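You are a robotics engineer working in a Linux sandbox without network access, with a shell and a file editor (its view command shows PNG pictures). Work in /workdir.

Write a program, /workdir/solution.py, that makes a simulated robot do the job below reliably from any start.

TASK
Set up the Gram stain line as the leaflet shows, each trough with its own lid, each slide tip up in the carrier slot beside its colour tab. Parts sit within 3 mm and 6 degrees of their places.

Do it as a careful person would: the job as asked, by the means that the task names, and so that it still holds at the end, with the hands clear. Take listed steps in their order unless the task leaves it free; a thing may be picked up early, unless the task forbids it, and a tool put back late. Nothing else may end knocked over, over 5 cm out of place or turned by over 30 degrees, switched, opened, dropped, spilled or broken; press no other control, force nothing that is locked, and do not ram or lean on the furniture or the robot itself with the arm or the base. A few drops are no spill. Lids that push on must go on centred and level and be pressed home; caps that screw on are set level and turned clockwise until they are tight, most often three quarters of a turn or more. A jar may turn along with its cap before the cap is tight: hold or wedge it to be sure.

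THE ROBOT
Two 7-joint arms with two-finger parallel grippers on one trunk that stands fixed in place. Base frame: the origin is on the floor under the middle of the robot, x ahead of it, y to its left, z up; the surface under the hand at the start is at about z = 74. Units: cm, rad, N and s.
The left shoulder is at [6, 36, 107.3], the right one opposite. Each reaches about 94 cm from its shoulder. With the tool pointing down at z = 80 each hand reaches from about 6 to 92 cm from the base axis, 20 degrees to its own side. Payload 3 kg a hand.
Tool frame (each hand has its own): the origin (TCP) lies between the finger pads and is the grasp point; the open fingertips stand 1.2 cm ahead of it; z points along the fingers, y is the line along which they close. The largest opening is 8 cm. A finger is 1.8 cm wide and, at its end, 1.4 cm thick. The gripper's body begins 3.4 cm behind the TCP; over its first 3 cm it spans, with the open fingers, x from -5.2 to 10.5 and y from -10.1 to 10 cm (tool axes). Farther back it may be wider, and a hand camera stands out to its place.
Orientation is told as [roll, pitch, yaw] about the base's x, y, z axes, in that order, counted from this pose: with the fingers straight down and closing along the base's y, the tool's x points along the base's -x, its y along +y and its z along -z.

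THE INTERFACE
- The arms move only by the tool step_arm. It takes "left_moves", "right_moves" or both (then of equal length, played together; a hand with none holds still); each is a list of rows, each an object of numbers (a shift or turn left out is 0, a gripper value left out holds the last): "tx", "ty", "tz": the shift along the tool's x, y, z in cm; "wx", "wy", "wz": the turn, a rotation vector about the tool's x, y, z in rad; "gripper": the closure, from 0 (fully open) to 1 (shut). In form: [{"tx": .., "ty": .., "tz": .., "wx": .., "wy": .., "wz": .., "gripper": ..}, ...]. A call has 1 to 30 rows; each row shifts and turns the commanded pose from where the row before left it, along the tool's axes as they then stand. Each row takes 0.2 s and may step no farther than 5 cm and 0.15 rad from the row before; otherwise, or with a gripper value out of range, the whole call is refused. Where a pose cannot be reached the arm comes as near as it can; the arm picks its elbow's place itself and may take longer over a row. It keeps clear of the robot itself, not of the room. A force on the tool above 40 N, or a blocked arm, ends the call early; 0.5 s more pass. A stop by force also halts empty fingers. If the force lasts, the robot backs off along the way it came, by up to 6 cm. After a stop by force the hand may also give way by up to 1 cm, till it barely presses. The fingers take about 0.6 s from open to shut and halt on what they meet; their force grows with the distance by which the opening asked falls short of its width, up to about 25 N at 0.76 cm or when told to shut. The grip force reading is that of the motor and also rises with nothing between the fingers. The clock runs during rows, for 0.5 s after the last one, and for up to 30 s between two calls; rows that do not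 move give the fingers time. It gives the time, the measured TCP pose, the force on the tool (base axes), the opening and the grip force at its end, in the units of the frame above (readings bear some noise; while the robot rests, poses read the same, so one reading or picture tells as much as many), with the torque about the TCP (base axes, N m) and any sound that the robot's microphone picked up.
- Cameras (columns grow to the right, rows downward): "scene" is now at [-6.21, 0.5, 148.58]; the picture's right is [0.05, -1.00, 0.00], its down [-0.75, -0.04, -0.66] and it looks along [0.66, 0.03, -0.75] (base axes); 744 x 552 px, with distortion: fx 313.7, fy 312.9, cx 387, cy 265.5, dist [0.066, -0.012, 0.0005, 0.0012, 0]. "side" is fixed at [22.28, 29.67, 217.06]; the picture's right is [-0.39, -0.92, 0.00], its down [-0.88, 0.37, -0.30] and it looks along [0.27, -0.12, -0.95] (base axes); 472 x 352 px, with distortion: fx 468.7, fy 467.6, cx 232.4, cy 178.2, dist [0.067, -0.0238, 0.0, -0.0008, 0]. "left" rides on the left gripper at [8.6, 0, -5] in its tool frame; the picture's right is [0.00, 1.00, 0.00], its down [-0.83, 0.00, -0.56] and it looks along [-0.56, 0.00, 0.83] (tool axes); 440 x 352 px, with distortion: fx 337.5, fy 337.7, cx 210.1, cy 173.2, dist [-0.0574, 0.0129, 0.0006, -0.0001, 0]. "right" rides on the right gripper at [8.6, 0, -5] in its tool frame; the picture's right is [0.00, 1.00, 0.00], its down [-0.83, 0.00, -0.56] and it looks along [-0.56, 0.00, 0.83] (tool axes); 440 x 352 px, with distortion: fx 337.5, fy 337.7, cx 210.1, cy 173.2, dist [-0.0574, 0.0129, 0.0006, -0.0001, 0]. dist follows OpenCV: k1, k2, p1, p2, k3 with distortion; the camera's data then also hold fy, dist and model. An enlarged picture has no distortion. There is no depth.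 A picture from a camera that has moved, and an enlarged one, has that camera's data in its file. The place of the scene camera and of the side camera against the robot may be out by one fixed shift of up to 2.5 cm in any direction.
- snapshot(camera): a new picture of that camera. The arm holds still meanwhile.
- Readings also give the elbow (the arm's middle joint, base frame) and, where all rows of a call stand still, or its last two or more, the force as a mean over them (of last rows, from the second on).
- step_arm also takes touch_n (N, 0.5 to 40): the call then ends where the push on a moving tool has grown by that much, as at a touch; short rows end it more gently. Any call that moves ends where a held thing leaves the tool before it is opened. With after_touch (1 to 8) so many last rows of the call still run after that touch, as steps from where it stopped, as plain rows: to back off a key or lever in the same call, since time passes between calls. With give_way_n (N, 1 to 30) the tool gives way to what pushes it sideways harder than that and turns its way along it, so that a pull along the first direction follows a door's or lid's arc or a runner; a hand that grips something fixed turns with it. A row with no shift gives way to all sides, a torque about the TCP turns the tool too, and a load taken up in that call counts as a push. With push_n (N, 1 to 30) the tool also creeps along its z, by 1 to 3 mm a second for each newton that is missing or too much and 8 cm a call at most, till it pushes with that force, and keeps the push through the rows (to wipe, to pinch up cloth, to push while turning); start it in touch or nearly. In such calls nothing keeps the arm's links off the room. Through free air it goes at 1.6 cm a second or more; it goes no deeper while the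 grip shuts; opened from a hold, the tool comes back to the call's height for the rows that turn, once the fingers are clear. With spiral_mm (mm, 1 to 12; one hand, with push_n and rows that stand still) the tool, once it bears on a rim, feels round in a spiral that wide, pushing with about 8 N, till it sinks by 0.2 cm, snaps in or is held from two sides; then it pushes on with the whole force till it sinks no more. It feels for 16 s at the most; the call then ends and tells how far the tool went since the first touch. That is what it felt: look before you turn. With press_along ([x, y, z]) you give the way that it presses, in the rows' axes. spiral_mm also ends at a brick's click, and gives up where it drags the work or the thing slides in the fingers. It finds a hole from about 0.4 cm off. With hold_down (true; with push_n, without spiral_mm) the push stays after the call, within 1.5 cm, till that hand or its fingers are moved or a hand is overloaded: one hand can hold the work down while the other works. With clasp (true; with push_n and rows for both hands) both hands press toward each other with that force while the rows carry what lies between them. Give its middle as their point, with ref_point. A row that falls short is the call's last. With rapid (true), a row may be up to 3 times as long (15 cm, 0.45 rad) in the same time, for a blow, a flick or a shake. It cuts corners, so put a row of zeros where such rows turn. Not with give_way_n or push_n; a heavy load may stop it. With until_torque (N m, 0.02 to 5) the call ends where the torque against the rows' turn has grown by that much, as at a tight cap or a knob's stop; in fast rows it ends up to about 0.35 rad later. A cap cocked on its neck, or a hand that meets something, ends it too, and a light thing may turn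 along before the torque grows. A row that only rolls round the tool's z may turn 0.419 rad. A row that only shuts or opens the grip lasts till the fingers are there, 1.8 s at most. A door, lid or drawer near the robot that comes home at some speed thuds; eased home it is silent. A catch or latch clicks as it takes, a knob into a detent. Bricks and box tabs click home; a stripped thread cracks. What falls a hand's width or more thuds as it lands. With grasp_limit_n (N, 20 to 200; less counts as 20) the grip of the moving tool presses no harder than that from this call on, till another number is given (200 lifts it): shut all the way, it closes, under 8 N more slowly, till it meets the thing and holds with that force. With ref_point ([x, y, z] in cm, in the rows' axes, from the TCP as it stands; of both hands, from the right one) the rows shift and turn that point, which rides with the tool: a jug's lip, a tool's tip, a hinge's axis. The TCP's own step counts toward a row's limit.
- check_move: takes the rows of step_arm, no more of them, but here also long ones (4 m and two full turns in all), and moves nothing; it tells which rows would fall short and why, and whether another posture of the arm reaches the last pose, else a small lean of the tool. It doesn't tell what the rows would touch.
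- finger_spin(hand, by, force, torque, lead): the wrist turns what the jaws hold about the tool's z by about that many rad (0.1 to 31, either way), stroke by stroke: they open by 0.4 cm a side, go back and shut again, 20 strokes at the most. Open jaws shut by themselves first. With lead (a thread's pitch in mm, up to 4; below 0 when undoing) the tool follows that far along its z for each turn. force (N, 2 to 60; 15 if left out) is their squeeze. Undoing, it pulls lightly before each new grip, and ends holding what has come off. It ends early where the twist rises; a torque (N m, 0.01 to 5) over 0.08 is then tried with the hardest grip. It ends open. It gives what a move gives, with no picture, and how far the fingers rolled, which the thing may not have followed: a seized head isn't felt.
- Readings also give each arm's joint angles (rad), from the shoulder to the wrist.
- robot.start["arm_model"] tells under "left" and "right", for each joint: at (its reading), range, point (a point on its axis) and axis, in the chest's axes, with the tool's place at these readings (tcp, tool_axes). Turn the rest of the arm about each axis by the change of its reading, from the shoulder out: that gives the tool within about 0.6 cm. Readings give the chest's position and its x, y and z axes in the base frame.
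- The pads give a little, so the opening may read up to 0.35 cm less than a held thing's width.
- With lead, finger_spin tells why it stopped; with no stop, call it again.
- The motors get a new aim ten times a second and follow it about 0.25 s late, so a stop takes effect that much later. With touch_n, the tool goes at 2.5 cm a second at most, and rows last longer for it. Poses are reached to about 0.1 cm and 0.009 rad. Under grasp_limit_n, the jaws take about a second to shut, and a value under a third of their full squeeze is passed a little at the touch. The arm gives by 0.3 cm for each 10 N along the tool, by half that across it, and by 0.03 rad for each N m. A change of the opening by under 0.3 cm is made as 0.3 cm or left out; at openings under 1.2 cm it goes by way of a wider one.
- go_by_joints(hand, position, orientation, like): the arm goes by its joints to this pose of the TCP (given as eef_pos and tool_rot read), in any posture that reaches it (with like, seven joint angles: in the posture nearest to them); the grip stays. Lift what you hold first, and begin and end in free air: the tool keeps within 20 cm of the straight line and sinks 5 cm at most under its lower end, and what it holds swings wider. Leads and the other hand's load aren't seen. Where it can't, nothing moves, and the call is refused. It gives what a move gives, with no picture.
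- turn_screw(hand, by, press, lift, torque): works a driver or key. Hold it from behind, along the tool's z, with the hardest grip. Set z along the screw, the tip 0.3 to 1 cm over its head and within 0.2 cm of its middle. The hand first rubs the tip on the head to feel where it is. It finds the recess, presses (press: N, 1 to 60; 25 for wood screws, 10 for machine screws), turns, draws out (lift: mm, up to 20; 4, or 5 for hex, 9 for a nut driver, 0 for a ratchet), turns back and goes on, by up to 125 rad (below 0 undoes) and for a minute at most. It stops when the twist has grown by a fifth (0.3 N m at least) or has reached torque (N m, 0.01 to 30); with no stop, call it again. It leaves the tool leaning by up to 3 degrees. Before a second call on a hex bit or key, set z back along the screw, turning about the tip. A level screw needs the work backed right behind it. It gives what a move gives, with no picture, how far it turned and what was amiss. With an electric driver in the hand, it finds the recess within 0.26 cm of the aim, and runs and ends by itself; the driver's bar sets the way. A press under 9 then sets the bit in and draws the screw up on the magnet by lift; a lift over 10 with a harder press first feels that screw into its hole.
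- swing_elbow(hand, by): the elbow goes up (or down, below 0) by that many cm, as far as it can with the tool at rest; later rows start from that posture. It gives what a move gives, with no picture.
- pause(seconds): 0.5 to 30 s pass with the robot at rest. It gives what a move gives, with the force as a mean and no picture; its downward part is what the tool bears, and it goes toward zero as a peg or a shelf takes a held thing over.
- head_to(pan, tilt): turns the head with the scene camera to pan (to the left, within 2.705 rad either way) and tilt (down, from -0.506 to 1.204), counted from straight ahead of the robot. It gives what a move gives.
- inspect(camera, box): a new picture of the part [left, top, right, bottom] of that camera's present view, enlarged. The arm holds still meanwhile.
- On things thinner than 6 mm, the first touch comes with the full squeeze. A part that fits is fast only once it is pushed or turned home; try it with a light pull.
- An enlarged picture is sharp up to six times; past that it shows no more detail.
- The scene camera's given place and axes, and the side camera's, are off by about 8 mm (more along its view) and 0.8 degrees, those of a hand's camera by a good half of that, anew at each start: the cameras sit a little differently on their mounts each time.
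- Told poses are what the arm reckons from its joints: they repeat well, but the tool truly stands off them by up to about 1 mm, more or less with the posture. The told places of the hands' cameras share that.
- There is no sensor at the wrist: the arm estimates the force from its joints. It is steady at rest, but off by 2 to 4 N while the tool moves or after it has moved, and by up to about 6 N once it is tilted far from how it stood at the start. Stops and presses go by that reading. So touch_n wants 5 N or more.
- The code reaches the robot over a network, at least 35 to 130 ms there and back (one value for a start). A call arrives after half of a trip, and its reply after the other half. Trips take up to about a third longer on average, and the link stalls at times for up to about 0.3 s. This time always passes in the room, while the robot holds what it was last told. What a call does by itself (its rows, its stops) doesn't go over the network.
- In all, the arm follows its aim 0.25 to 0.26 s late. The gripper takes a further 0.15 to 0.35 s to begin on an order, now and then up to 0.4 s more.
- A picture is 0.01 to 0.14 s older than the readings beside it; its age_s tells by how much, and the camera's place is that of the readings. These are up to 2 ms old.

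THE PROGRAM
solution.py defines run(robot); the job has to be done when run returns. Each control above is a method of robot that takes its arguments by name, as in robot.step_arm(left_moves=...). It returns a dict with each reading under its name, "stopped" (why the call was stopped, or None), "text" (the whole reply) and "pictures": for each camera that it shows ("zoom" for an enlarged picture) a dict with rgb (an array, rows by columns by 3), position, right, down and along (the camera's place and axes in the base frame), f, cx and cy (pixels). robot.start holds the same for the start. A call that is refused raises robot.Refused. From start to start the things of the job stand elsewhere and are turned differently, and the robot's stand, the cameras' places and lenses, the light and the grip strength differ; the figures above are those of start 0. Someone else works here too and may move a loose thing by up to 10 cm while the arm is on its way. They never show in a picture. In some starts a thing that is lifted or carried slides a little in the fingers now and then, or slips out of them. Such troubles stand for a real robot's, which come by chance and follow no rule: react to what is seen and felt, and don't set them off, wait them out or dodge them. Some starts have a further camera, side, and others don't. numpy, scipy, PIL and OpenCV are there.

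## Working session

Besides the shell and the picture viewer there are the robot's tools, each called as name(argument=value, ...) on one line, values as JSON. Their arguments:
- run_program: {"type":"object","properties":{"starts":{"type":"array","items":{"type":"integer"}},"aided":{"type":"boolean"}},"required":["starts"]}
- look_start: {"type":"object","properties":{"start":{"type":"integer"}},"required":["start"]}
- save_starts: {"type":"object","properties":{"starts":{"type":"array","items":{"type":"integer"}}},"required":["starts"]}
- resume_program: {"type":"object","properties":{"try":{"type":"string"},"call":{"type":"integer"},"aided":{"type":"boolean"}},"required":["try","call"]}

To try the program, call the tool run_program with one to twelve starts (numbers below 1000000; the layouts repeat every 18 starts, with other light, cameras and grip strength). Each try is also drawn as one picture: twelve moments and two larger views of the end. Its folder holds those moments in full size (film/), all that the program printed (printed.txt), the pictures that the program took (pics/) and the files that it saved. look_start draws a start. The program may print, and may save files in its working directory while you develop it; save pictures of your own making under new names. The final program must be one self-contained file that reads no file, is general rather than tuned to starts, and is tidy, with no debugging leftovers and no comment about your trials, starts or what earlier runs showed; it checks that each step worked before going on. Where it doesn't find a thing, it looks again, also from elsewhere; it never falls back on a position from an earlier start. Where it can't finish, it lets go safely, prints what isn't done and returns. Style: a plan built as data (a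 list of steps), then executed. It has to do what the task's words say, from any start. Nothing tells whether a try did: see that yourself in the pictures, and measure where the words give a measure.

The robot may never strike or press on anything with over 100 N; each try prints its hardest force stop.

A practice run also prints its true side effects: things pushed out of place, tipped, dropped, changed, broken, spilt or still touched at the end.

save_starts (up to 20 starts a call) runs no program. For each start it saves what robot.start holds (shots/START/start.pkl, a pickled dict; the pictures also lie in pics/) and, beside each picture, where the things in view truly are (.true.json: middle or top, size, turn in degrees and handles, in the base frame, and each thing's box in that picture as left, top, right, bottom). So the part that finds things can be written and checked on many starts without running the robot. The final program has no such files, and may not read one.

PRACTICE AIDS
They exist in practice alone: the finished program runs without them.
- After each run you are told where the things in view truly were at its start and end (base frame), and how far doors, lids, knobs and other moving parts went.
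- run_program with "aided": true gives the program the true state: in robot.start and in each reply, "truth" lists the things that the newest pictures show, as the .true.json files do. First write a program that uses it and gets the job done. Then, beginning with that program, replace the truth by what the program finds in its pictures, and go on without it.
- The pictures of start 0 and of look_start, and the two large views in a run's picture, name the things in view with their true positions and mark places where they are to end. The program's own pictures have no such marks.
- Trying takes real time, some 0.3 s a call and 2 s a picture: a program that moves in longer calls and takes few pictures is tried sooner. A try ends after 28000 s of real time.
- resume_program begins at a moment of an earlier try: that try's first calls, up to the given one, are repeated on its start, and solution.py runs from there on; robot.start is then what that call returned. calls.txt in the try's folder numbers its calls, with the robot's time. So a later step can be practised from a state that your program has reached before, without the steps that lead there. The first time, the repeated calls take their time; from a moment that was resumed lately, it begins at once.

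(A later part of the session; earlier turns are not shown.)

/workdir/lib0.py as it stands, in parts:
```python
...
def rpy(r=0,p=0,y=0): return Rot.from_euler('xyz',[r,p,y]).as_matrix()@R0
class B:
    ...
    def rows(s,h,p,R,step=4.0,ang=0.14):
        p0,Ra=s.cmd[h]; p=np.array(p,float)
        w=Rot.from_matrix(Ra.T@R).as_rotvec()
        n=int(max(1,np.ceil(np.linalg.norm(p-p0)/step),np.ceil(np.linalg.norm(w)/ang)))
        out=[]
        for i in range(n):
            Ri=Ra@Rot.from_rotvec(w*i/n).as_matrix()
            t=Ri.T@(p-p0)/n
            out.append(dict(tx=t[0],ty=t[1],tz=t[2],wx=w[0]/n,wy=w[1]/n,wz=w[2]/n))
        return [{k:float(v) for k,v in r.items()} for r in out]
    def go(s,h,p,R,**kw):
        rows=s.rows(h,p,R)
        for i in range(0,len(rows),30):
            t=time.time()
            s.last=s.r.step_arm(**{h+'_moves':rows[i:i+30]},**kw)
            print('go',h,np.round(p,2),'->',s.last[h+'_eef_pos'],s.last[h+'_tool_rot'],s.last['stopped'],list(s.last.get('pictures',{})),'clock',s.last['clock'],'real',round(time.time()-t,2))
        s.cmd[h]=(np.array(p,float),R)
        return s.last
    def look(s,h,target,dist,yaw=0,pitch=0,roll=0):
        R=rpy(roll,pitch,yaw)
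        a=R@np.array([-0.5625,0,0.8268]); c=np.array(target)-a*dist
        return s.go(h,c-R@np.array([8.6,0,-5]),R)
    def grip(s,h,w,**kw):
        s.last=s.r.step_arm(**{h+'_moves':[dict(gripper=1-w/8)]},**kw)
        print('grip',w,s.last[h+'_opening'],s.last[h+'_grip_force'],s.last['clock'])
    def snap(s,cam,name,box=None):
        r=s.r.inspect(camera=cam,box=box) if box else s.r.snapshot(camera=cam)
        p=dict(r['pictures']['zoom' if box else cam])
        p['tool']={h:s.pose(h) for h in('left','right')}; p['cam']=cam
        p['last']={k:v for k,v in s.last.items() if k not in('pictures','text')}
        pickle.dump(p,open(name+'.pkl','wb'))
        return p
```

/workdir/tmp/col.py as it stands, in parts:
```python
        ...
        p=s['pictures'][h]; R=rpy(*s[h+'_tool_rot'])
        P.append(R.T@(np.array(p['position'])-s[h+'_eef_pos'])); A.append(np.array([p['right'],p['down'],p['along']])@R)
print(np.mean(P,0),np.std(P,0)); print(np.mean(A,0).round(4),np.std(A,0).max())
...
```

View /workdir/tmp/m0.png

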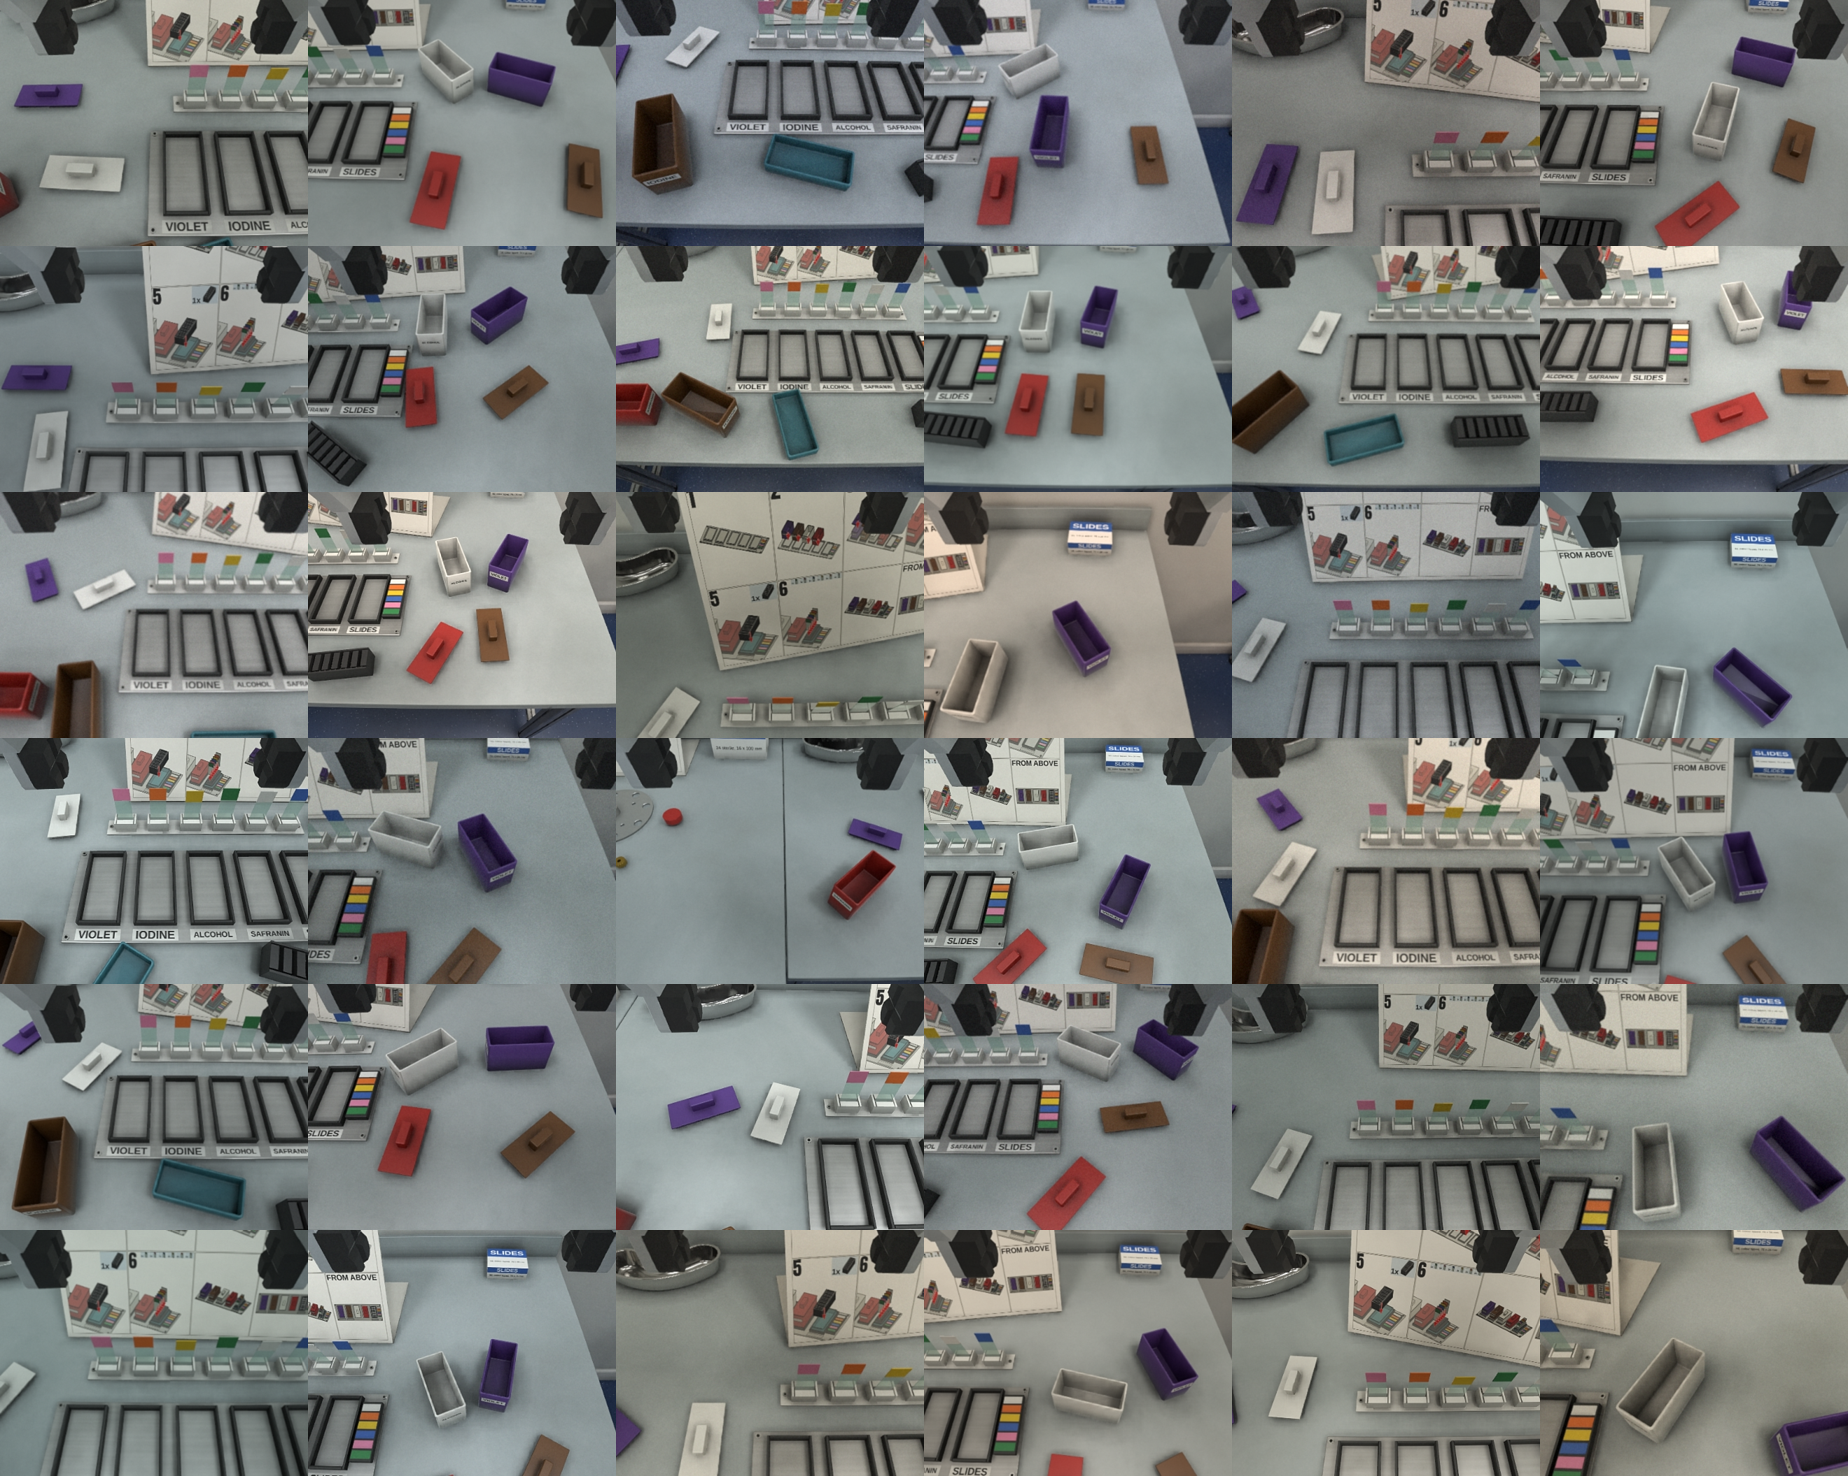

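```bash
mkdir -p /workdir/src; cd /workdir; cat > src/a_head.py <<'EOF'
"""Sets up the Gram stain line: troughs, lids, drip pan, carrier and slides, in the leaflet's order.

Lengths are in cm, angles in rad, and poses are 4 x 4 matrices. Every part is found by fitting the
outline of its shape to a picture. The rack serves as the target that calibrates the cameras.
"""
import itertools
from collections import namedtuple

import cv2
import numpy as np
from scipy.spatial.transform import Rotation


# ---------------------------------------------------------------- poses

def pose(shift=(0, 0, 0), turn=(0, 0, 0)):
    """The pose with this position and this rotation vector."""
    result = np.eye(4)
    result[:3, :3] = cv2.Rodrigues(np.array(turn, float))[0]
    result[:3, 3] = shift
    return result


def flat(x, y, z, yaw=0.0):
    return pose((x, y, z), (0, 0, yaw))


def nudge(six):
    return pose(six[:3], six[3:6])


def inv(frame):
    result = np.eye(4)
    result[:3, :3] = frame[:3, :3].T
    result[:3, 3] = -frame[:3, :3].T @ frame[:3, 3]
    return result


def apply(frame, points):
    return np.asarray(points, float) @ frame[:3, :3].T + frame[:3, 3]


def turn_of(frame):
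    return Rotation.from_matrix(frame[:3, :3]).as_rotvec()


def yaw_of(frame):
    return float(np.arctan2(frame[1, 0], frame[0, 0]))


def tilt_of(frame):
    return float(np.arccos(np.clip(frame[2, 2], -1, 1)))


def wrap(angle, period=2 * np.pi):
    return (angle + period / 2) % period - period / 2


def raised(frame, height):
    return pose((0, 0, height)) @ frame


def unit(vectors):
    return vectors / (np.linalg.norm(vectors, axis=-1, keepdims=True) + 1e-12)


def ramp(values, zero, one):
    return np.clip((values - zero) / (one - zero), 0, 1)


def span(half, step):
    count = int(round(half / step))
    return np.arange(-count, count + 1) * step


EOF
cat > src/b_shapes.py <<'EOF'
# ---------------------------------------------------------------- shapes

Block = namedtuple("Block", "low high colour upright_radius level_radius", defaults=(None, 0.0, 0.0))


def block(length, width, bottom, top, colour=None, x=0.0, y=0.0, radii=(0.0, 0.0)):
    return Block(np.array([x - length / 2, y - width / 2, bottom]),
                 np.array([x + length / 2, y + width / 2, top]), colour, *radii)


class Shape:
    """A thing made of blocks, with points strung along the edges of the blocks that have a colour."""

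    def __init__(self, blocks, spacing=0.25):
        self.blocks = blocks
        self.lows = np.array([b.low for b in blocks])
        self.highs = np.array([b.high for b in blocks])
        self.colours = np.array([b.colour or "" for b in blocks])
        rows = []
        for index, b in enumerate(blocks):
            for axis, ends in itertools.product(range(3), itertools.product((-1, 1), repeat=2)):
                trim = max(b.upright_radius, 0.15)
                length = b.high[axis] - b.low[axis] - 2 * trim
                if b.colour is None or length < 0.3:
                    continue
                normals = np.delete(np.eye(3), axis, 0) * np.array(ends)[:, None]
                middle = (b.low + b.high) / 2 + normals.sum(0) * (b.high - b.low) / 2
                radius = b.upright_radius if axis == 2 else b.level_radius
                count = int(np.ceil(length / spacing))
                for offset in ((np.arange(count) + 0.5) / count - 0.5) * length:
                    rows.append((middle + offset * np.eye(3)[axis], np.eye(3)[axis], *normals, radius, index))
        if rows:
            self.points, self.alongs, self.firsts, self.seconds, self.radii, self.owners = map(np.array, zip(*rows))

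    def cast(self, eye, targets, grow=0.0):
        """For the rays from the eye through the targets: how far on (1 = the target) they first hit, and what."""
        rays = (targets - eye)[:, None, :] + 1e-9
        near, far = (self.lows - grow - eye) / rays, (self.highs + grow - eye) / rays
        enter, leave = np.minimum(near, far).max(2), np.maximum(near, far).min(2)
        enter = np.where((enter < leave) & (enter > 0), enter, np.inf)
        return enter.min(1), enter.argmin(1)


EOF
cat > src/c_vision.py <<'EOF'
# ---------------------------------------------------------------- seeing

# Hue (degrees), its tolerance and the least saturation, once the bench has been balanced to grey.
HUES = {"red": (1, 11, 0.4), "brown": (27, 13, 0.3), "purple": (270, 28, 0.25), "teal": (188, 22, 0.25),
        "green": (135, 32, 0.3), "pink": (331, 20, 0.2), "blue": (225, 20, 0.3), "yellow": (47, 11, 0.4),
        "orange": (22, 11, 0.45)}
# Brightness and two colour differences, the latter weighted up because shading leaves them alone.
CONTRAST_AXES = np.array([[0.33, 0.34, 0.33], [1.2, 0, -1.2], [0.8, -1.6, 0.8]], np.float32)

Outline = namedtuple("Outline", "points alongs outwards colours")


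def likeness(rgb, colour):
    """How well balanced pixels (the bench is 1, 1, 1) agree with a colour, from 0 to 1."""
    high, low, light = rgb.max(-1), rgb.min(-1), rgb.mean(-1)
    saturation = (high - low) / (high + 0.06)
    if colour == "black":
        return ramp(light, 0.68, 0.45) * ramp(high - low, 0.22, 0.12)
    warmth = (rgb[..., 0] - rgb[..., 2]) / (light + 0.06)
    if colour == "white":
        return ramp(warmth, 0.015, 0.06) * ramp(saturation, 0.3, 0.2) * ramp(light, 0.35, 0.55)
    if colour == "glass":
        return ramp(light, 0.3, 0.45)
    hue = cv2.cvtColor(rgb.reshape(-1, 1, 3), cv2.COLOR_RGB2HSV)[:, 0, 0].reshape(light.shape)
    middle, tolerance, least = HUES[colour]
    off = np.abs(wrap(hue - middle, 360))
    return ramp(off, 1.4 * tolerance, 0.8 * tolerance) * ramp(saturation, 0.6 * least, least)


def contrast(first, second):
    """The difference between two colours, as a share of their brightness."""
    return np.linalg.norm((first - second) @ CONTRAST_AXES.T, axis=-1) / ((first + second).mean(-1) / 2 + 0.25)


class View:
    """A picture, balanced so that the bench is grey, and the camera that took it."""

    def __init__(self, picture, correction, bench_colour):
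        self.told = np.eye(4)
        axes = np.column_stack([picture["right"], picture["down"], picture["along"]])
        self.told[:3, :3] = Rotation.from_matrix(axes).as_matrix()
        self.told[:3, 3] = picture["position"]
        self.pose = self.told @ correction
        self.focal = np.array([picture["f"], picture.get("fy", picture["f"])])
        self.centre = np.array([picture["cx"], picture["cy"]])
        self.distortion = np.array(picture.get("dist", np.zeros(5)), float)
        self.rgb = (picture["rgb"] / np.asarray(bench_colour)).astype(np.float32)
        self.size = np.array(self.rgb.shape[1::-1])
        self.blockers = []
        self.cache = {}

    def project(self, points, frame=None):
        """The pixels of points given in the base frame, or in `frame` as seen from the camera."""
        seen = apply(inv(self.pose) if frame is None else frame, points)
        plane = np.clip(seen[..., :2] / np.maximum(seen[..., 2:], 1e-3), -2, 2)
        x, y = plane[..., 0], plane[..., 1]
        k1, k2, p1, p2, k3 = self.distortion
        r = np.minimum(x * x + y * y, 2.5)
        gain = 1 + r * (k1 + r * (k2 + r * k3))
        bent = [x * gain + 2 * p1 * x * y + p2 * (r + 2 * x * x), y * gain + p1 * (r + 2 * y * y) + 2 * p2 * x * y]
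        return np.stack(bent, -1) * self.focal + self.centre

    def contains(self, pixels, border=3):
        return ((pixels >= border) & (pixels <= self.size - 1 - border)).all(-1)

    def pixel_size(self, point):
        return float(np.linalg.norm(point - self.pose[:3, 3]) / self.focal[0])

    def layer(self, blur, colour=None):
        """The blurred picture, or its likeness to a colour."""
        key = (round(blur, 1), colour)
        if key not in self.cache:
            self.cache[key] = (likeness(self.layer(blur), colour).astype(np.float32) if colour
                               else cv2.GaussianBlur(self.rgb, (0, 0), key[0]))
        return self.cache[key]

    def sample(self, pixels, blur, colour=None):
        image = self.layer(blur, colour)
        spots = np.asarray(pixels, np.float32).reshape(-1, 2)
        padded = np.resize(spots, (len(spots) // 1024 + 1, 1024, 2))
        values = cv2.remap(image, padded, None, cv2.INTER_LINEAR, borderMode=cv2.BORDER_REPLICATE)
        return values.reshape((-1,) + image.shape[2:])[:len(spots)].reshape(pixels.shape[:-1] + image.shape[2:])

    def hidden(self, points):
        """Which points lie behind the things that are known to stand in the way."""
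        result = np.zeros(len(points), bool)
        for shape, place, grow in self.blockers:
            local = inv(place)
            result |= shape.cast(apply(local, self.pose[:3, 3]), apply(local, points), grow)[0] < 0.995
        return result


def outline(view, shape, place):
    """The points of a shape's edges at which its colour ends in this view, in the shape's frame."""
    eye = apply(inv(place), view.pose[:3, 3])
    rays = unit(shape.points - eye)
    keep = np.flatnonzero((rays * shape.firsts).sum(1) * (rays * shape.seconds).sum(1) < 0)
    corners, alongs, radii = shape.points[keep], shape.alongs[keep], shape.radii[keep, None]
    away = shape.firsts[keep] + shape.seconds[keep]
    outwards = unit(np.cross(alongs, rays[keep]))
    outwards *= np.sign((outwards * away).sum(1, keepdims=True))
    colours = shape.colours[shape.owners[keep]]
    reach, struck = shape.cast(eye, corners + outwards * max(0.04, 2 * view.pixel_size(place[:3, 3])))
    covered = shape.cast(eye, corners, -0.01)[0] < 0.995
    merged = np.isfinite(reach) & (shape.colours[struck] == colours)
    points = corners + radii * (outwards - away)
    world = apply(place, points)
    shown = ~covered & ~merged & view.contains(view.project(world)) & ~view.hidden(world)
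    return Outline(points[shown], alongs[shown], outwards[shown], colours[shown])


def edge_normals(view, line, seen):
    """The pixels of an outline and the unit vectors in the picture that point out of it."""
    pixels = view.project(line.points, seen)
    along = unit(view.project(line.points + 0.02 * line.alongs, seen) - pixels)
    normals = along[:, ::-1] * [1, -1]
    outward = view.project(line.points + 0.02 * line.outwards, seen) - pixels
    return pixels, normals * np.where((normals * outward).sum(1) < 0, -1, 1)[:, None]


def plausibility(view, colours, inner, outer, blur):
    """How far the pixels on the two sides of an edge suit the colour that should end there."""
    result = np.zeros(inner.shape[:-1], np.float32)
    for colour in set(colours):
        own = colours == colour
        doubt = {"white": 0.5, "glass": 0.0}.get(colour, 0.85)
        result[own] = ((0.1 + 0.9 * view.sample(inner[own], blur, colour))
                       * (1 - doubt * view.sample(outer[own], blur, colour)))
    return result


def rate(view, shape, place, trials, slack, most=120):
    """Rates trial poses near `place` from 0 to 1, by the edges found within `slack` pixels of their outline."""
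    line = outline(view, shape, place)
    if len(line.points) < 8:
        return np.zeros(len(trials))
    line = Outline(*(field[::len(line.points) // most + 1] for field in line))
    camera = inv(view.pose)
    normals = edge_normals(view, line, camera @ place)[1][:, None, :]
    moved = np.einsum("tij,nj->nti", trials[:, :3, :3], line.points) + trials[:, :3, 3]
    pixels = view.project(moved, camera)
    inner, outer, blur = pixels - slack * normals, pixels + slack * normals, max(0.8, 0.45 * slack)
    step = contrast(view.sample(inner, blur), view.sample(outer, blur))
    clear = np.where(np.isin(line.colours, ("white", "glass")), 0.08, 0.35)[:, None]
    evidence = step / (step + 0.3 * clear) * plausibility(view, line.colours, inner, outer, blur)
    return (evidence * view.contains(pixels, 0)).mean(0)


def find_edges(view, line, seen, reach):
    """Looks across an outline for the true edge: its pixels, the normals and a weight for each."""
    pixels, normals = edge_normals(view, line, seen)
    offsets = span(reach + 1, 0.5)
    across = pixels[:, None] + offsets[:, None] * normals[:, None]
    lengthwise = span(3, 1)[:, None] * (normals[:, ::-1] * [1, -1])[:, None]
    profile = view.sample(across[:, :, None] + lengthwise[:, None], 0.6).mean(2)
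    change = np.linalg.norm((profile[:, 2:] - profile[:, :-2]) @ CONTRAST_AXES.T, axis=-1)
    strength = change / (profile.mean((1, 2))[:, None] + 0.25)
    spots, offsets = across[:, 2:-2], offsets[2:-2]
    before, here, after = strength[:, :-2], strength[:, 1:-1], strength[:, 2:]
    suits = plausibility(view, line.colours, spots - 2.2 * normals[:, None], spots + 2.2 * normals[:, None], 0.8)
    merit = (here > before) * (here >= after) * np.sqrt(here) * suits * np.exp(-0.5 * (offsets / reach) ** 2)
    best = (np.arange(len(pixels)), merit.argmax(1))
    fraction = 0.5 * (after[best] - before[best]) / np.maximum(2 * here[best] - after[best] - before[best], 1e-6)
    found = pixels + (offsets[best[1]] + 0.5 * np.clip(fraction, -0.5, 0.5))[:, None] * normals
    weights = ramp(here[best], 0.008, 0.03) * ramp(suits[best], 0.03, 0.3) * (merit[best] > 0)
    return found, normals, weights * view.contains(found)


def fit(sights, spread, reaches=(5, 3, 2)):
    """Finds the parameters that lay outlines on edges.

    A sight is (view, shape, locate); locate(parameters) gives the poses of the camera and of the shape.
    The parameters are expected within `spread` of zero. Returns them, and for each sight the share of
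    its outline that lies on an edge.
    """
    spread = np.asarray(spread, float)
    free = np.flatnonzero(spread)
    values = np.zeros(len(spread))

    def misses(parameters):
        parts = []
        for (view, _, locate), (line, found, normals, _) in zip(sights, matches):
            camera, place = locate(parameters)
            parts.append(((view.project(line.points, inv(camera) @ place) - found) * normals).sum(1))
        return parts

    for reach in reaches:
        matches = []
        for view, shape, locate in sights:
            camera, place = locate(values)
            line = outline(view, shape, view.pose @ inv(camera) @ place)
            edges = (find_edges(view, line, inv(camera) @ place, reach) if len(line.points)
                     else (np.zeros((0, 2)), np.zeros((0, 2)), np.zeros(0)))
            matches.append((line, *edges))
        trust = np.concatenate([match[3] for match in matches])
        for scale in (0.5 * reach, 0.35 * reach, 0.25 * reach, 0.25 * reach):
            miss = np.concatenate(misses(values))
            slopes = np.column_stack([(np.concatenate(misses(values + 1e-4 * np.eye(len(spread))[k])) - miss) / 1e-4
                                      for k in free])
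            weighted = slopes.T * (0.5 * trust / (1 + (miss / scale) ** 2))
            stiffness = 1 / spread[free] ** 2
            values[free] -= np.linalg.solve(weighted @ slopes + np.diag(stiffness),
                                            weighted @ miss + stiffness * values[free])
    shares = [float((match[3] * (np.abs(miss) < 1.3)).sum() / max(len(miss), 20))
              for match, miss in zip(matches, misses(values))]
    return values, shares


EOF
cat > dev.py <<'EOF'
"""offline helpers"""
import glob,pickle,json,os,sys,time
import numpy as np
from PIL import Image, ImageDraw
def source(parts=None):
    return ''.join(open(f).read() for f in sorted(glob.glob('/workdir/src/*.py')) if parts is None or os.path.basename(f)[0] in parts)
def draw(view,items,scale=2,gain=1.0,flip=False,crop=None):
    """items: (shape, place[, colour])"""
    g=draw.ns
    im=np.clip(view.rgb*150,0,255); im=(255*(im/255)**(1/gain)).astype(np.uint8)
    I=Image.fromarray(im).resize((im.shape[1]*scale,im.shape[0]*scale),Image.BICUBIC); d=ImageDraw.Draw(I)
    for it in items:
        line=g['outline'](view,it[0],it[1])
        if len(line.points)==0: continue
        px=(view.project(g['apply'](it[1],line.points))+0.5)*scale-0.5
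        for u,v in px: d.ellipse([u-.8,v-.8,u+.8,v+.8],fill=it[2] if len(it)>2 else (0,255,0))
    if crop: I=I.crop([c*scale for c in crop])
    return I.rotate(180) if flip else I
def cat(ims,out='/workdir/tmp/m0.png',cols=None):
    cols=cols or len(ims); w=max(i.width for i in ims);h=max(i.height for i in ims)
    M=Image.new('RGB',(w*cols,h*((len(ims)+cols-1)//cols)))
    for k,i in enumerate(ims): M.paste(i,((k%cols)*w,(k//cols)*h))
    M.save(out)
def load(run,n): return pickle.load(open(glob.glob(f'/workdir/runs/{run}*/{n}.pkl')[0],'rb'))
def setup(ns,parts=None):
    exec(compile(source(parts),'src','exec'),ns); draw.ns=ns
np.set_printoptions(precision=3,suppress=True,linewidth=160)
EOF
cat > tmp/rackfit.py <<'EOF'
import sys; sys.path.insert(0,'/workdir')
from dev import *
setup(globals(),'abc')
from scipy.optimize import minimize
def rack(d,spacing=0.8):
    L,W,li,wi,h,ch,cw,pitch,ty,th,tl,tw=d
    bl=[]
    for k in range(5):
        y=(2-k)*pitch
        for lo,hi,a,b in((0,h-ch,li,wi),(h-ch,h,li+2*cw,wi+2*cw)):
            for s in(-1,1):
                bl.append(block(L,(W-b)/2,lo,hi,'black',y=y+s*(W+b)/4))
                bl.append(block((L-a)/2,W,lo,hi,'black',x=s*(L+a)/4,y=y))
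    bl.append(block(tl,tw,0,th,'black',y=ty))
    return Shape(bl,spacing)
d0=np.array([11.6,5.6,11.0,5.0,0.9,0.3,0.12,7.5,-20,1.0,9.3,3.1])
views=[View(load('004',f'L{k}'),np.eye(4),(150,160,158)) for k in range(8)]
fing=Shape([block(2.6,3.2,-3.4,1.3,y=s*5.3) for s in(-1,1)])
MOUNT=np.eye(4); MOUNT[:3,:3]=np.array([[0,1,0],[-.8271,0,-.562],[-.562,0,.8271]]).T; MOUNT[:3,3]=[8.615,0,-5]
for v in views: v.blockers=[(fing,v.told@inv(MOUNT),0.3)]
R0=flat(60.1,10,74.4); C0=np.eye(4)
sh=rack(d0)
for reaches in((9,6,4),(4,3,2)):
    x,s=fit([(v,sh,(lambda x,v=v:(v.told@C0@nudge(x[:6]),R0@flat(*x[6:10])))) for v in views],[.5,.5,.5,.01,.01,.01,1,1,.5,.02],reaches)
    C0=C0@nudge(x[:6]); R0=R0@flat(*x[6:10]); print(x,np.array(s))
print(C0[:3,3],turn_of(C0),R0[:3,3],yaw_of(R0))
for v in views: v.pose=v.told@C0
cat([draw(views[k],[(sh,R0)],2,1.5,True) for k in(1,2,3,6)],cols=2)
pickle.dump((C0,R0),open('/workdir/tmp/cal.pkl','wb'))
EOF
time python3 tmp/rackfit.py
```

```text
[ 0.01  -0.124 -0.41  -0.012  0.011  0.004  0.173  0.174  0.43  -0.002] [0.634 0.43  0.489 0.466 0.516 0.401 0.289 0.448]
[-0.009 -0.015 -0.018 -0.002  0.     0.001  0.013 -0.01   0.03  -0.001] [0.624 0.562 0.583 0.511 0.643 0.52  0.353 0.506]
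[ 0.001 -0.14  -0.427] [-0.013  0.011  0.005] [60.286 10.163 74.86 ] -0.0029177799661525335
real	0m6.440s
user	0m4.676s
sys	0m1.643s
```

View /workdir/tmp/m0.png

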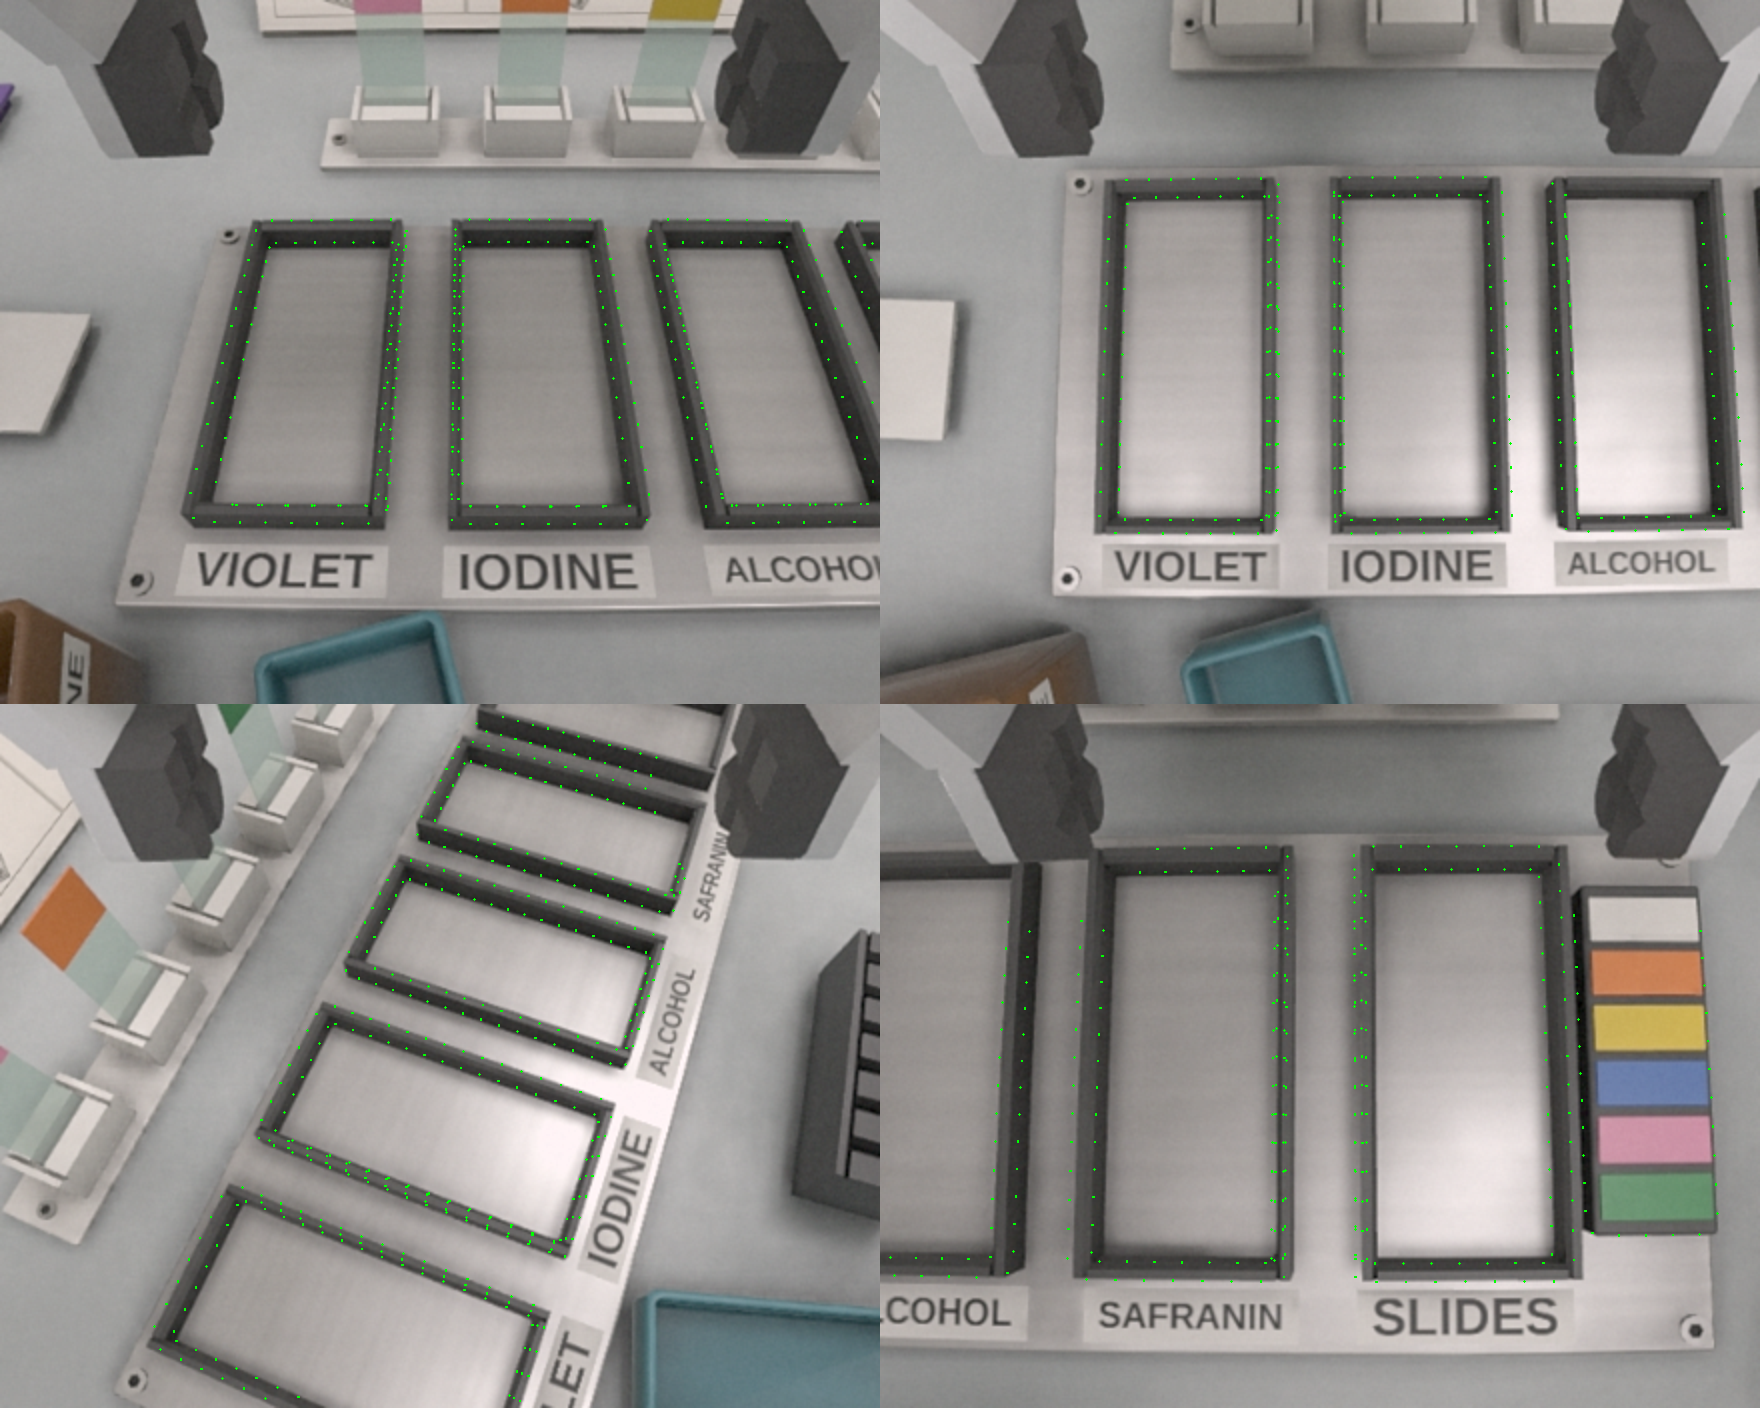

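```bash
cd /workdir; cat >> dev.py <<'EOF'
def fitdims(ns,views,build,d0,dsig,locate,xsig,reaches,x0=None,verbose=True):
    """joint fit of dims and pose parameters; locate(x,view)->(camera,place)"""
    outline,find_edges,inv=ns['outline'],ns['find_edges'],ns['inv']
    d=np.array(d0,float); x=np.zeros(len(xsig)) if x0 is None else np.array(x0,float); dsig=np.array(dsig,float); xsig=np.array(xsig,float)
    fd=np.flatnonzero(dsig); fx=np.flatnonzero(xsig)
    for reach in reaches:
        sh=build(d); shs=[build(d+1e-6*np.eye(len(d))[k]) for k in fd]
        J=[];r=[];w=[];per=[]
        for v in views:
            cam,pl=locate(x,v); v.pose=cam
            line=outline(v,sh,pl); seen=inv(cam)@pl
            if len(line.points)==0: continue
            found,n,wt=find_edges(v,line,seen,reach)
            res=lambda P,s: ((v.project(P,s)-found)*n).sum(1)
            r0=res(line.points,seen); cols=[]
            for s2 in shs:
                l2=outline(v,s2,pl)
                cols.append((res(l2.points,seen)-r0)/1e-6 if len(l2.points)==len(r0) else 0*r0)
            for k in fx:
                c2,p2=locate(x+1e-6*np.eye(len(x))[k],v); cols.append((res(line.points,inv(c2)@p2)-r0)/1e-6)
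            Jv=np.column_stack(cols); Jv[np.abs(Jv)>3000]=0
            J.append(Jv); r.append(r0); w.append(wt); per.append((np.median(np.abs(r0[wt>0.3])) if (wt>0.3).any() else 9))
        J=np.vstack(J); r=np.concatenate(r); w=np.concatenate(w)
        st=1/np.r_[dsig[fd],xsig[fx]]**2; cur=np.r_[(d-d0)[fd],x[fx]]; dl=np.zeros(len(st))
        for sc in (.5*reach,.35*reach,.25*reach,.25*reach):
            W=w/(1+((r+J@dl)/sc)**2); H=(J.T*W)@J+np.diag(st)
            dl=-np.linalg.solve(H,(J.T*W)@r+st*cur)
        d[fd]+=dl[:len(fd)]; x[fx]+=dl[len(fd):]
    if verbose: print('dims',d,'\n sd ',np.sqrt(np.diag(np.linalg.inv(H)))[:len(fd)],'\n x',x,'\n med',np.array(per))
    for v in views: v.pose=locate(x,v)[0]
    return d,x
EOF
python3 - <<'EOF'
s=open('/workdir/tmp/rackfit.py').read()
s=s[:s.index('sh=rack(d0)')]
s=s.replace('[11.6,5.6,11.0,5.0,0.9,0.3,0.12,7.5,-20,1.0,9.3,3.1]','[11.8,5.8,11.0,5.0,1.01,0.3,0.12,7.6,-20.2,1.0,9.4,3.2]')
s+='''
R0=flat(60.28,10.1,74.4)
loc=lambda x,v:(v.told@nudge(x[:6]),R0@flat(*x[6:10]))
d,x=fitdims(globals(),views,rack,d0,[.2,.2,.2,.2,.3,0,0,.2,.5,.5,.3,.3],loc,[.5,.5,.5,.01,.01,.01,1,1,.5,.02],(7,5,4,3,2,2),[0,-.14,-.4,-.012,.011,.004,0,0,0,0])
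sh=rack(d); R=loc(x,views[0])[1]; print(R[:3,3])
cat([draw(views[k],[(sh,R)],2,1.5,True) for k in(3,6)],cols=2)
pickle.dump((nudge(x[:6]),R),open('/workdir/tmp/cal.pkl','wb'))
'''
open('/workdir/tmp/rackfit.py','w').write(s)
EOF
time python3 tmp/rackfit.py
```

```text
dims [ 11.746   5.757  10.897   4.866   1.124   0.3     0.12    7.604 -20.163   0.939   9.565   3.227] 
 sd  [0.01  0.007 0.012 0.008 0.017 0.002 0.079 0.085 0.047 0.133] 
 x [ 0.063 -0.048 -0.543 -0.007  0.009  0.001 -0.028  0.043  0.159  0.   ] 
 med [0.22  0.359 0.248 0.207 0.241 0.276 0.334 0.451]
[60.252 10.143 74.559]
real	0m11.700s
user	0m12.113s
sys	0m0.408s
```

View /workdir/tmp/m0.png

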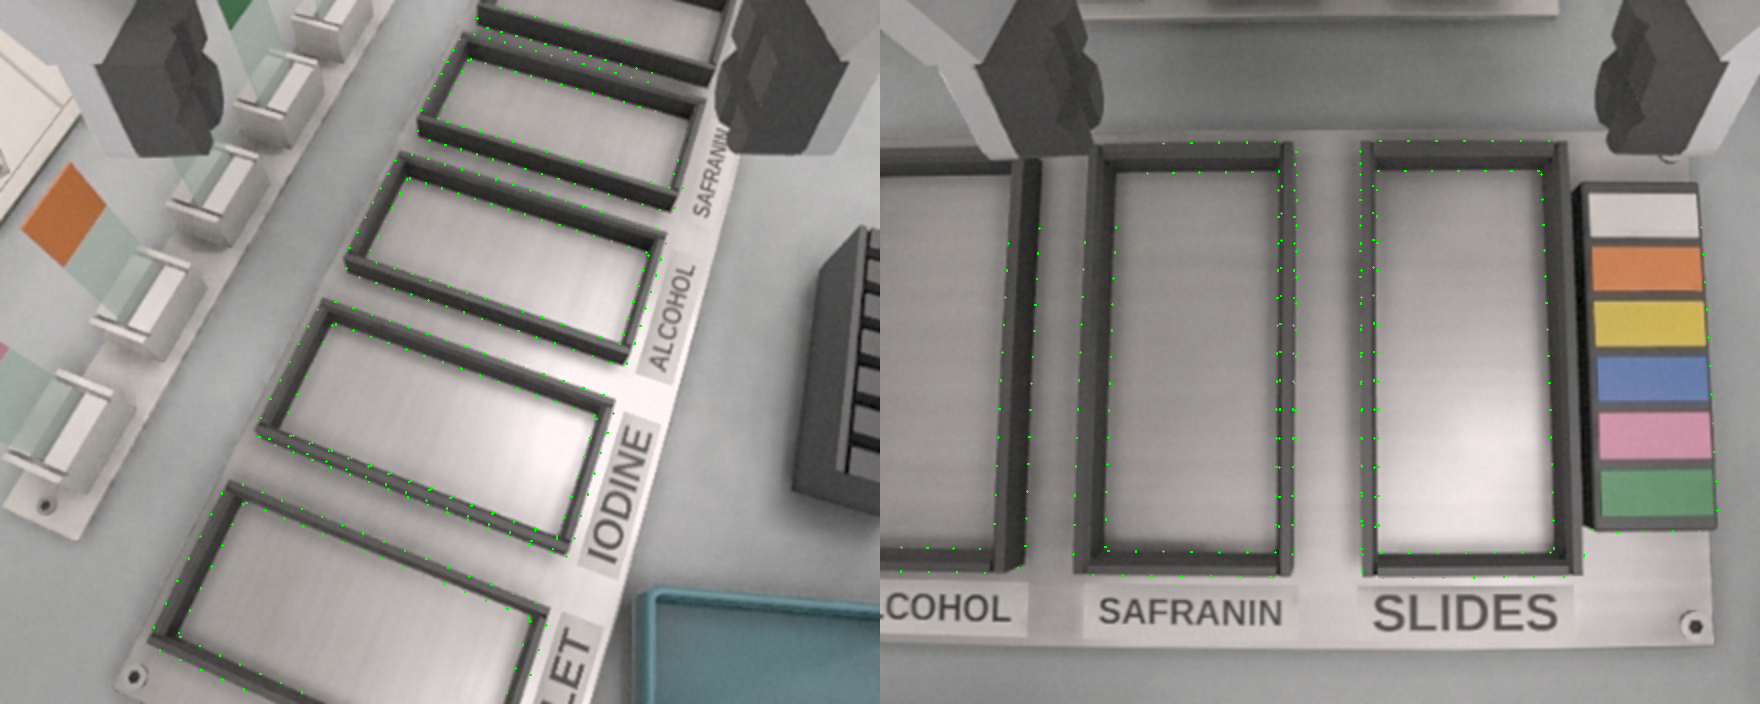

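```bash
cd /workdir; python3 - <<'EOF'
s=open('lib0.py').read()
s=s.replace("p0,Ra=s.cmd[h];","p0,Ra=s.pose(h);").replace("rows=s.rows(h,p,R)","rows=s.rows(h,p,R,kw.pop('step',4.0))")
s=s.replace("list(s.last.get('pictures',{})),'clock',s.last['clock'],'real',round(time.time()-t,2))","s.last[h+'_force'],s.last[h+'_opening'],s.last[h+'_grip_force'],'clock',s.last['clock'])")
open('lib0.py','w').write(s)
EOF
cat lib0.py > solution.py; cat >> solution.py <<'EOF'
def run(robot):
    b=B(robot)
    b.go('left',[50,35,100],rpy())
    R=rpy(0,0,np.radians(-14))
    b.go('right',[52.3,-38.5,82],R)
    b.go('right',[52.3,-38.5,82],R)
    b.go('right',[52.3,-38.5,82],R)
    b.grip('right',3)
    b.go('right',[52.3,-38.5,76.4],R,touch_n=6)
    b.grip('right',0)
    b.snap('right','lid0')
    b.go('right',[52.3,-38.5,80],R,step=2)
    b.go('right',[52.3,-38.5,84],R,step=2)
    b.snap('right','lid1')
    b.go('right',[52.3,-38.5,90],R,step=2)
    b.go('right',[50,-28,92],rpy(0,0,0))
    b.snap('right','lid2')
    b.go('left',[50,10,100],rpy(0,0,-np.pi/2))
    b.look('left',[50,-28,90.5],25,-np.pi/2,-0.97)
    b.snap('left','lid_side',[120,100,300,244])
    b.go('right',[50,-28,92],rpy(0,0,np.pi/2))
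    b.snap('left','lid_end',[140,117,280,229])
    b.go('right',[52.3,-38.5,80],R)
    b.go('right',[52.3,-38.5,75.5],R,touch_n=5)
    print(b.last['text'])
    b.grip('right',3)
    b.go('right',[52.3,-38.5,90],R)
    b.go('left',[50,35,100],rpy())
    # slide
    b.go('right',[72.55,-5,88],rpy())
    b.grip('right',4)
    b.go('right',[72.55,-5,85],rpy())
    b.snap('right','sl0')
    b.go('right',[72.55,-5,82.0],rpy(),touch_n=6)
    b.grip('right',0,grasp_limit_n=20)
    b.snap('right','sl1')
    b.go('right',[72.55,-5,88],rpy(),step=1.5)
    b.snap('right','sl2')
    b.go('right',[62,-5,88],rpy())
    b.snap('right','sl3')
    b.go('right',[50,-8,95],rpy())
    b.look('left',[50,-8,92],25,-np.pi/2,-0.97)
    b.snap('left','sl_side',[120,100,300,244])
    b.go('right',[50,-8,95],rpy(0,0,np.pi/2))
    b.snap('left','sl_face',[120,100,300,244])
    b.go('left',[50,35,100],rpy())
    b.go('right',[72.55,-5,88],rpy())
    b.go('right',[72.55,-5,88],rpy())
    b.go('right',[72.55,-5,81.5],rpy(),touch_n=5)
    b.grip('right',4)
    b.go('right',[72.55,-5,88],rpy())
    b.grip('right',8)
    k=0
    for tgt,d,yaw,pitch in [([60,0,75],30,0,0.3),([60,-4,75],20,0,-0.1),([60,-2,75],22,0,0.6),([60,5,75],25,-1.2,0.2),([60,0,75],25,1.2,0.2),([60,0,75],25,2.4,0.2),([72,0,77],20,0,0.1),([72,0,77],20,1.57,0.3)]:
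        b.look('right',tgt,d,yaw,pitch); b.snap('right',f'R{k}'); k+=1
    b.look('right',[45.6,10.3,77],15,0,0.6); b.snap('right','car1'); b.snap('right','car1z',[150,125,270,221])
    b.look('right',[45.6,10.3,77],15,1.57,0.6); b.snap('right','car2'); b.snap('right','car2z',[150,125,270,221])
    b.look('right',[45.6,10.3,76],18,0.8,-0.1); b.snap('right','car3')
    b.look('right',[70,-30.6,77],20,0,-0.1); b.snap('right','tr1')
    b.look('right',[70,-30.6,78],18,1,0.3); b.snap('right','tr2')
EOF
```

```text
(no output)
```

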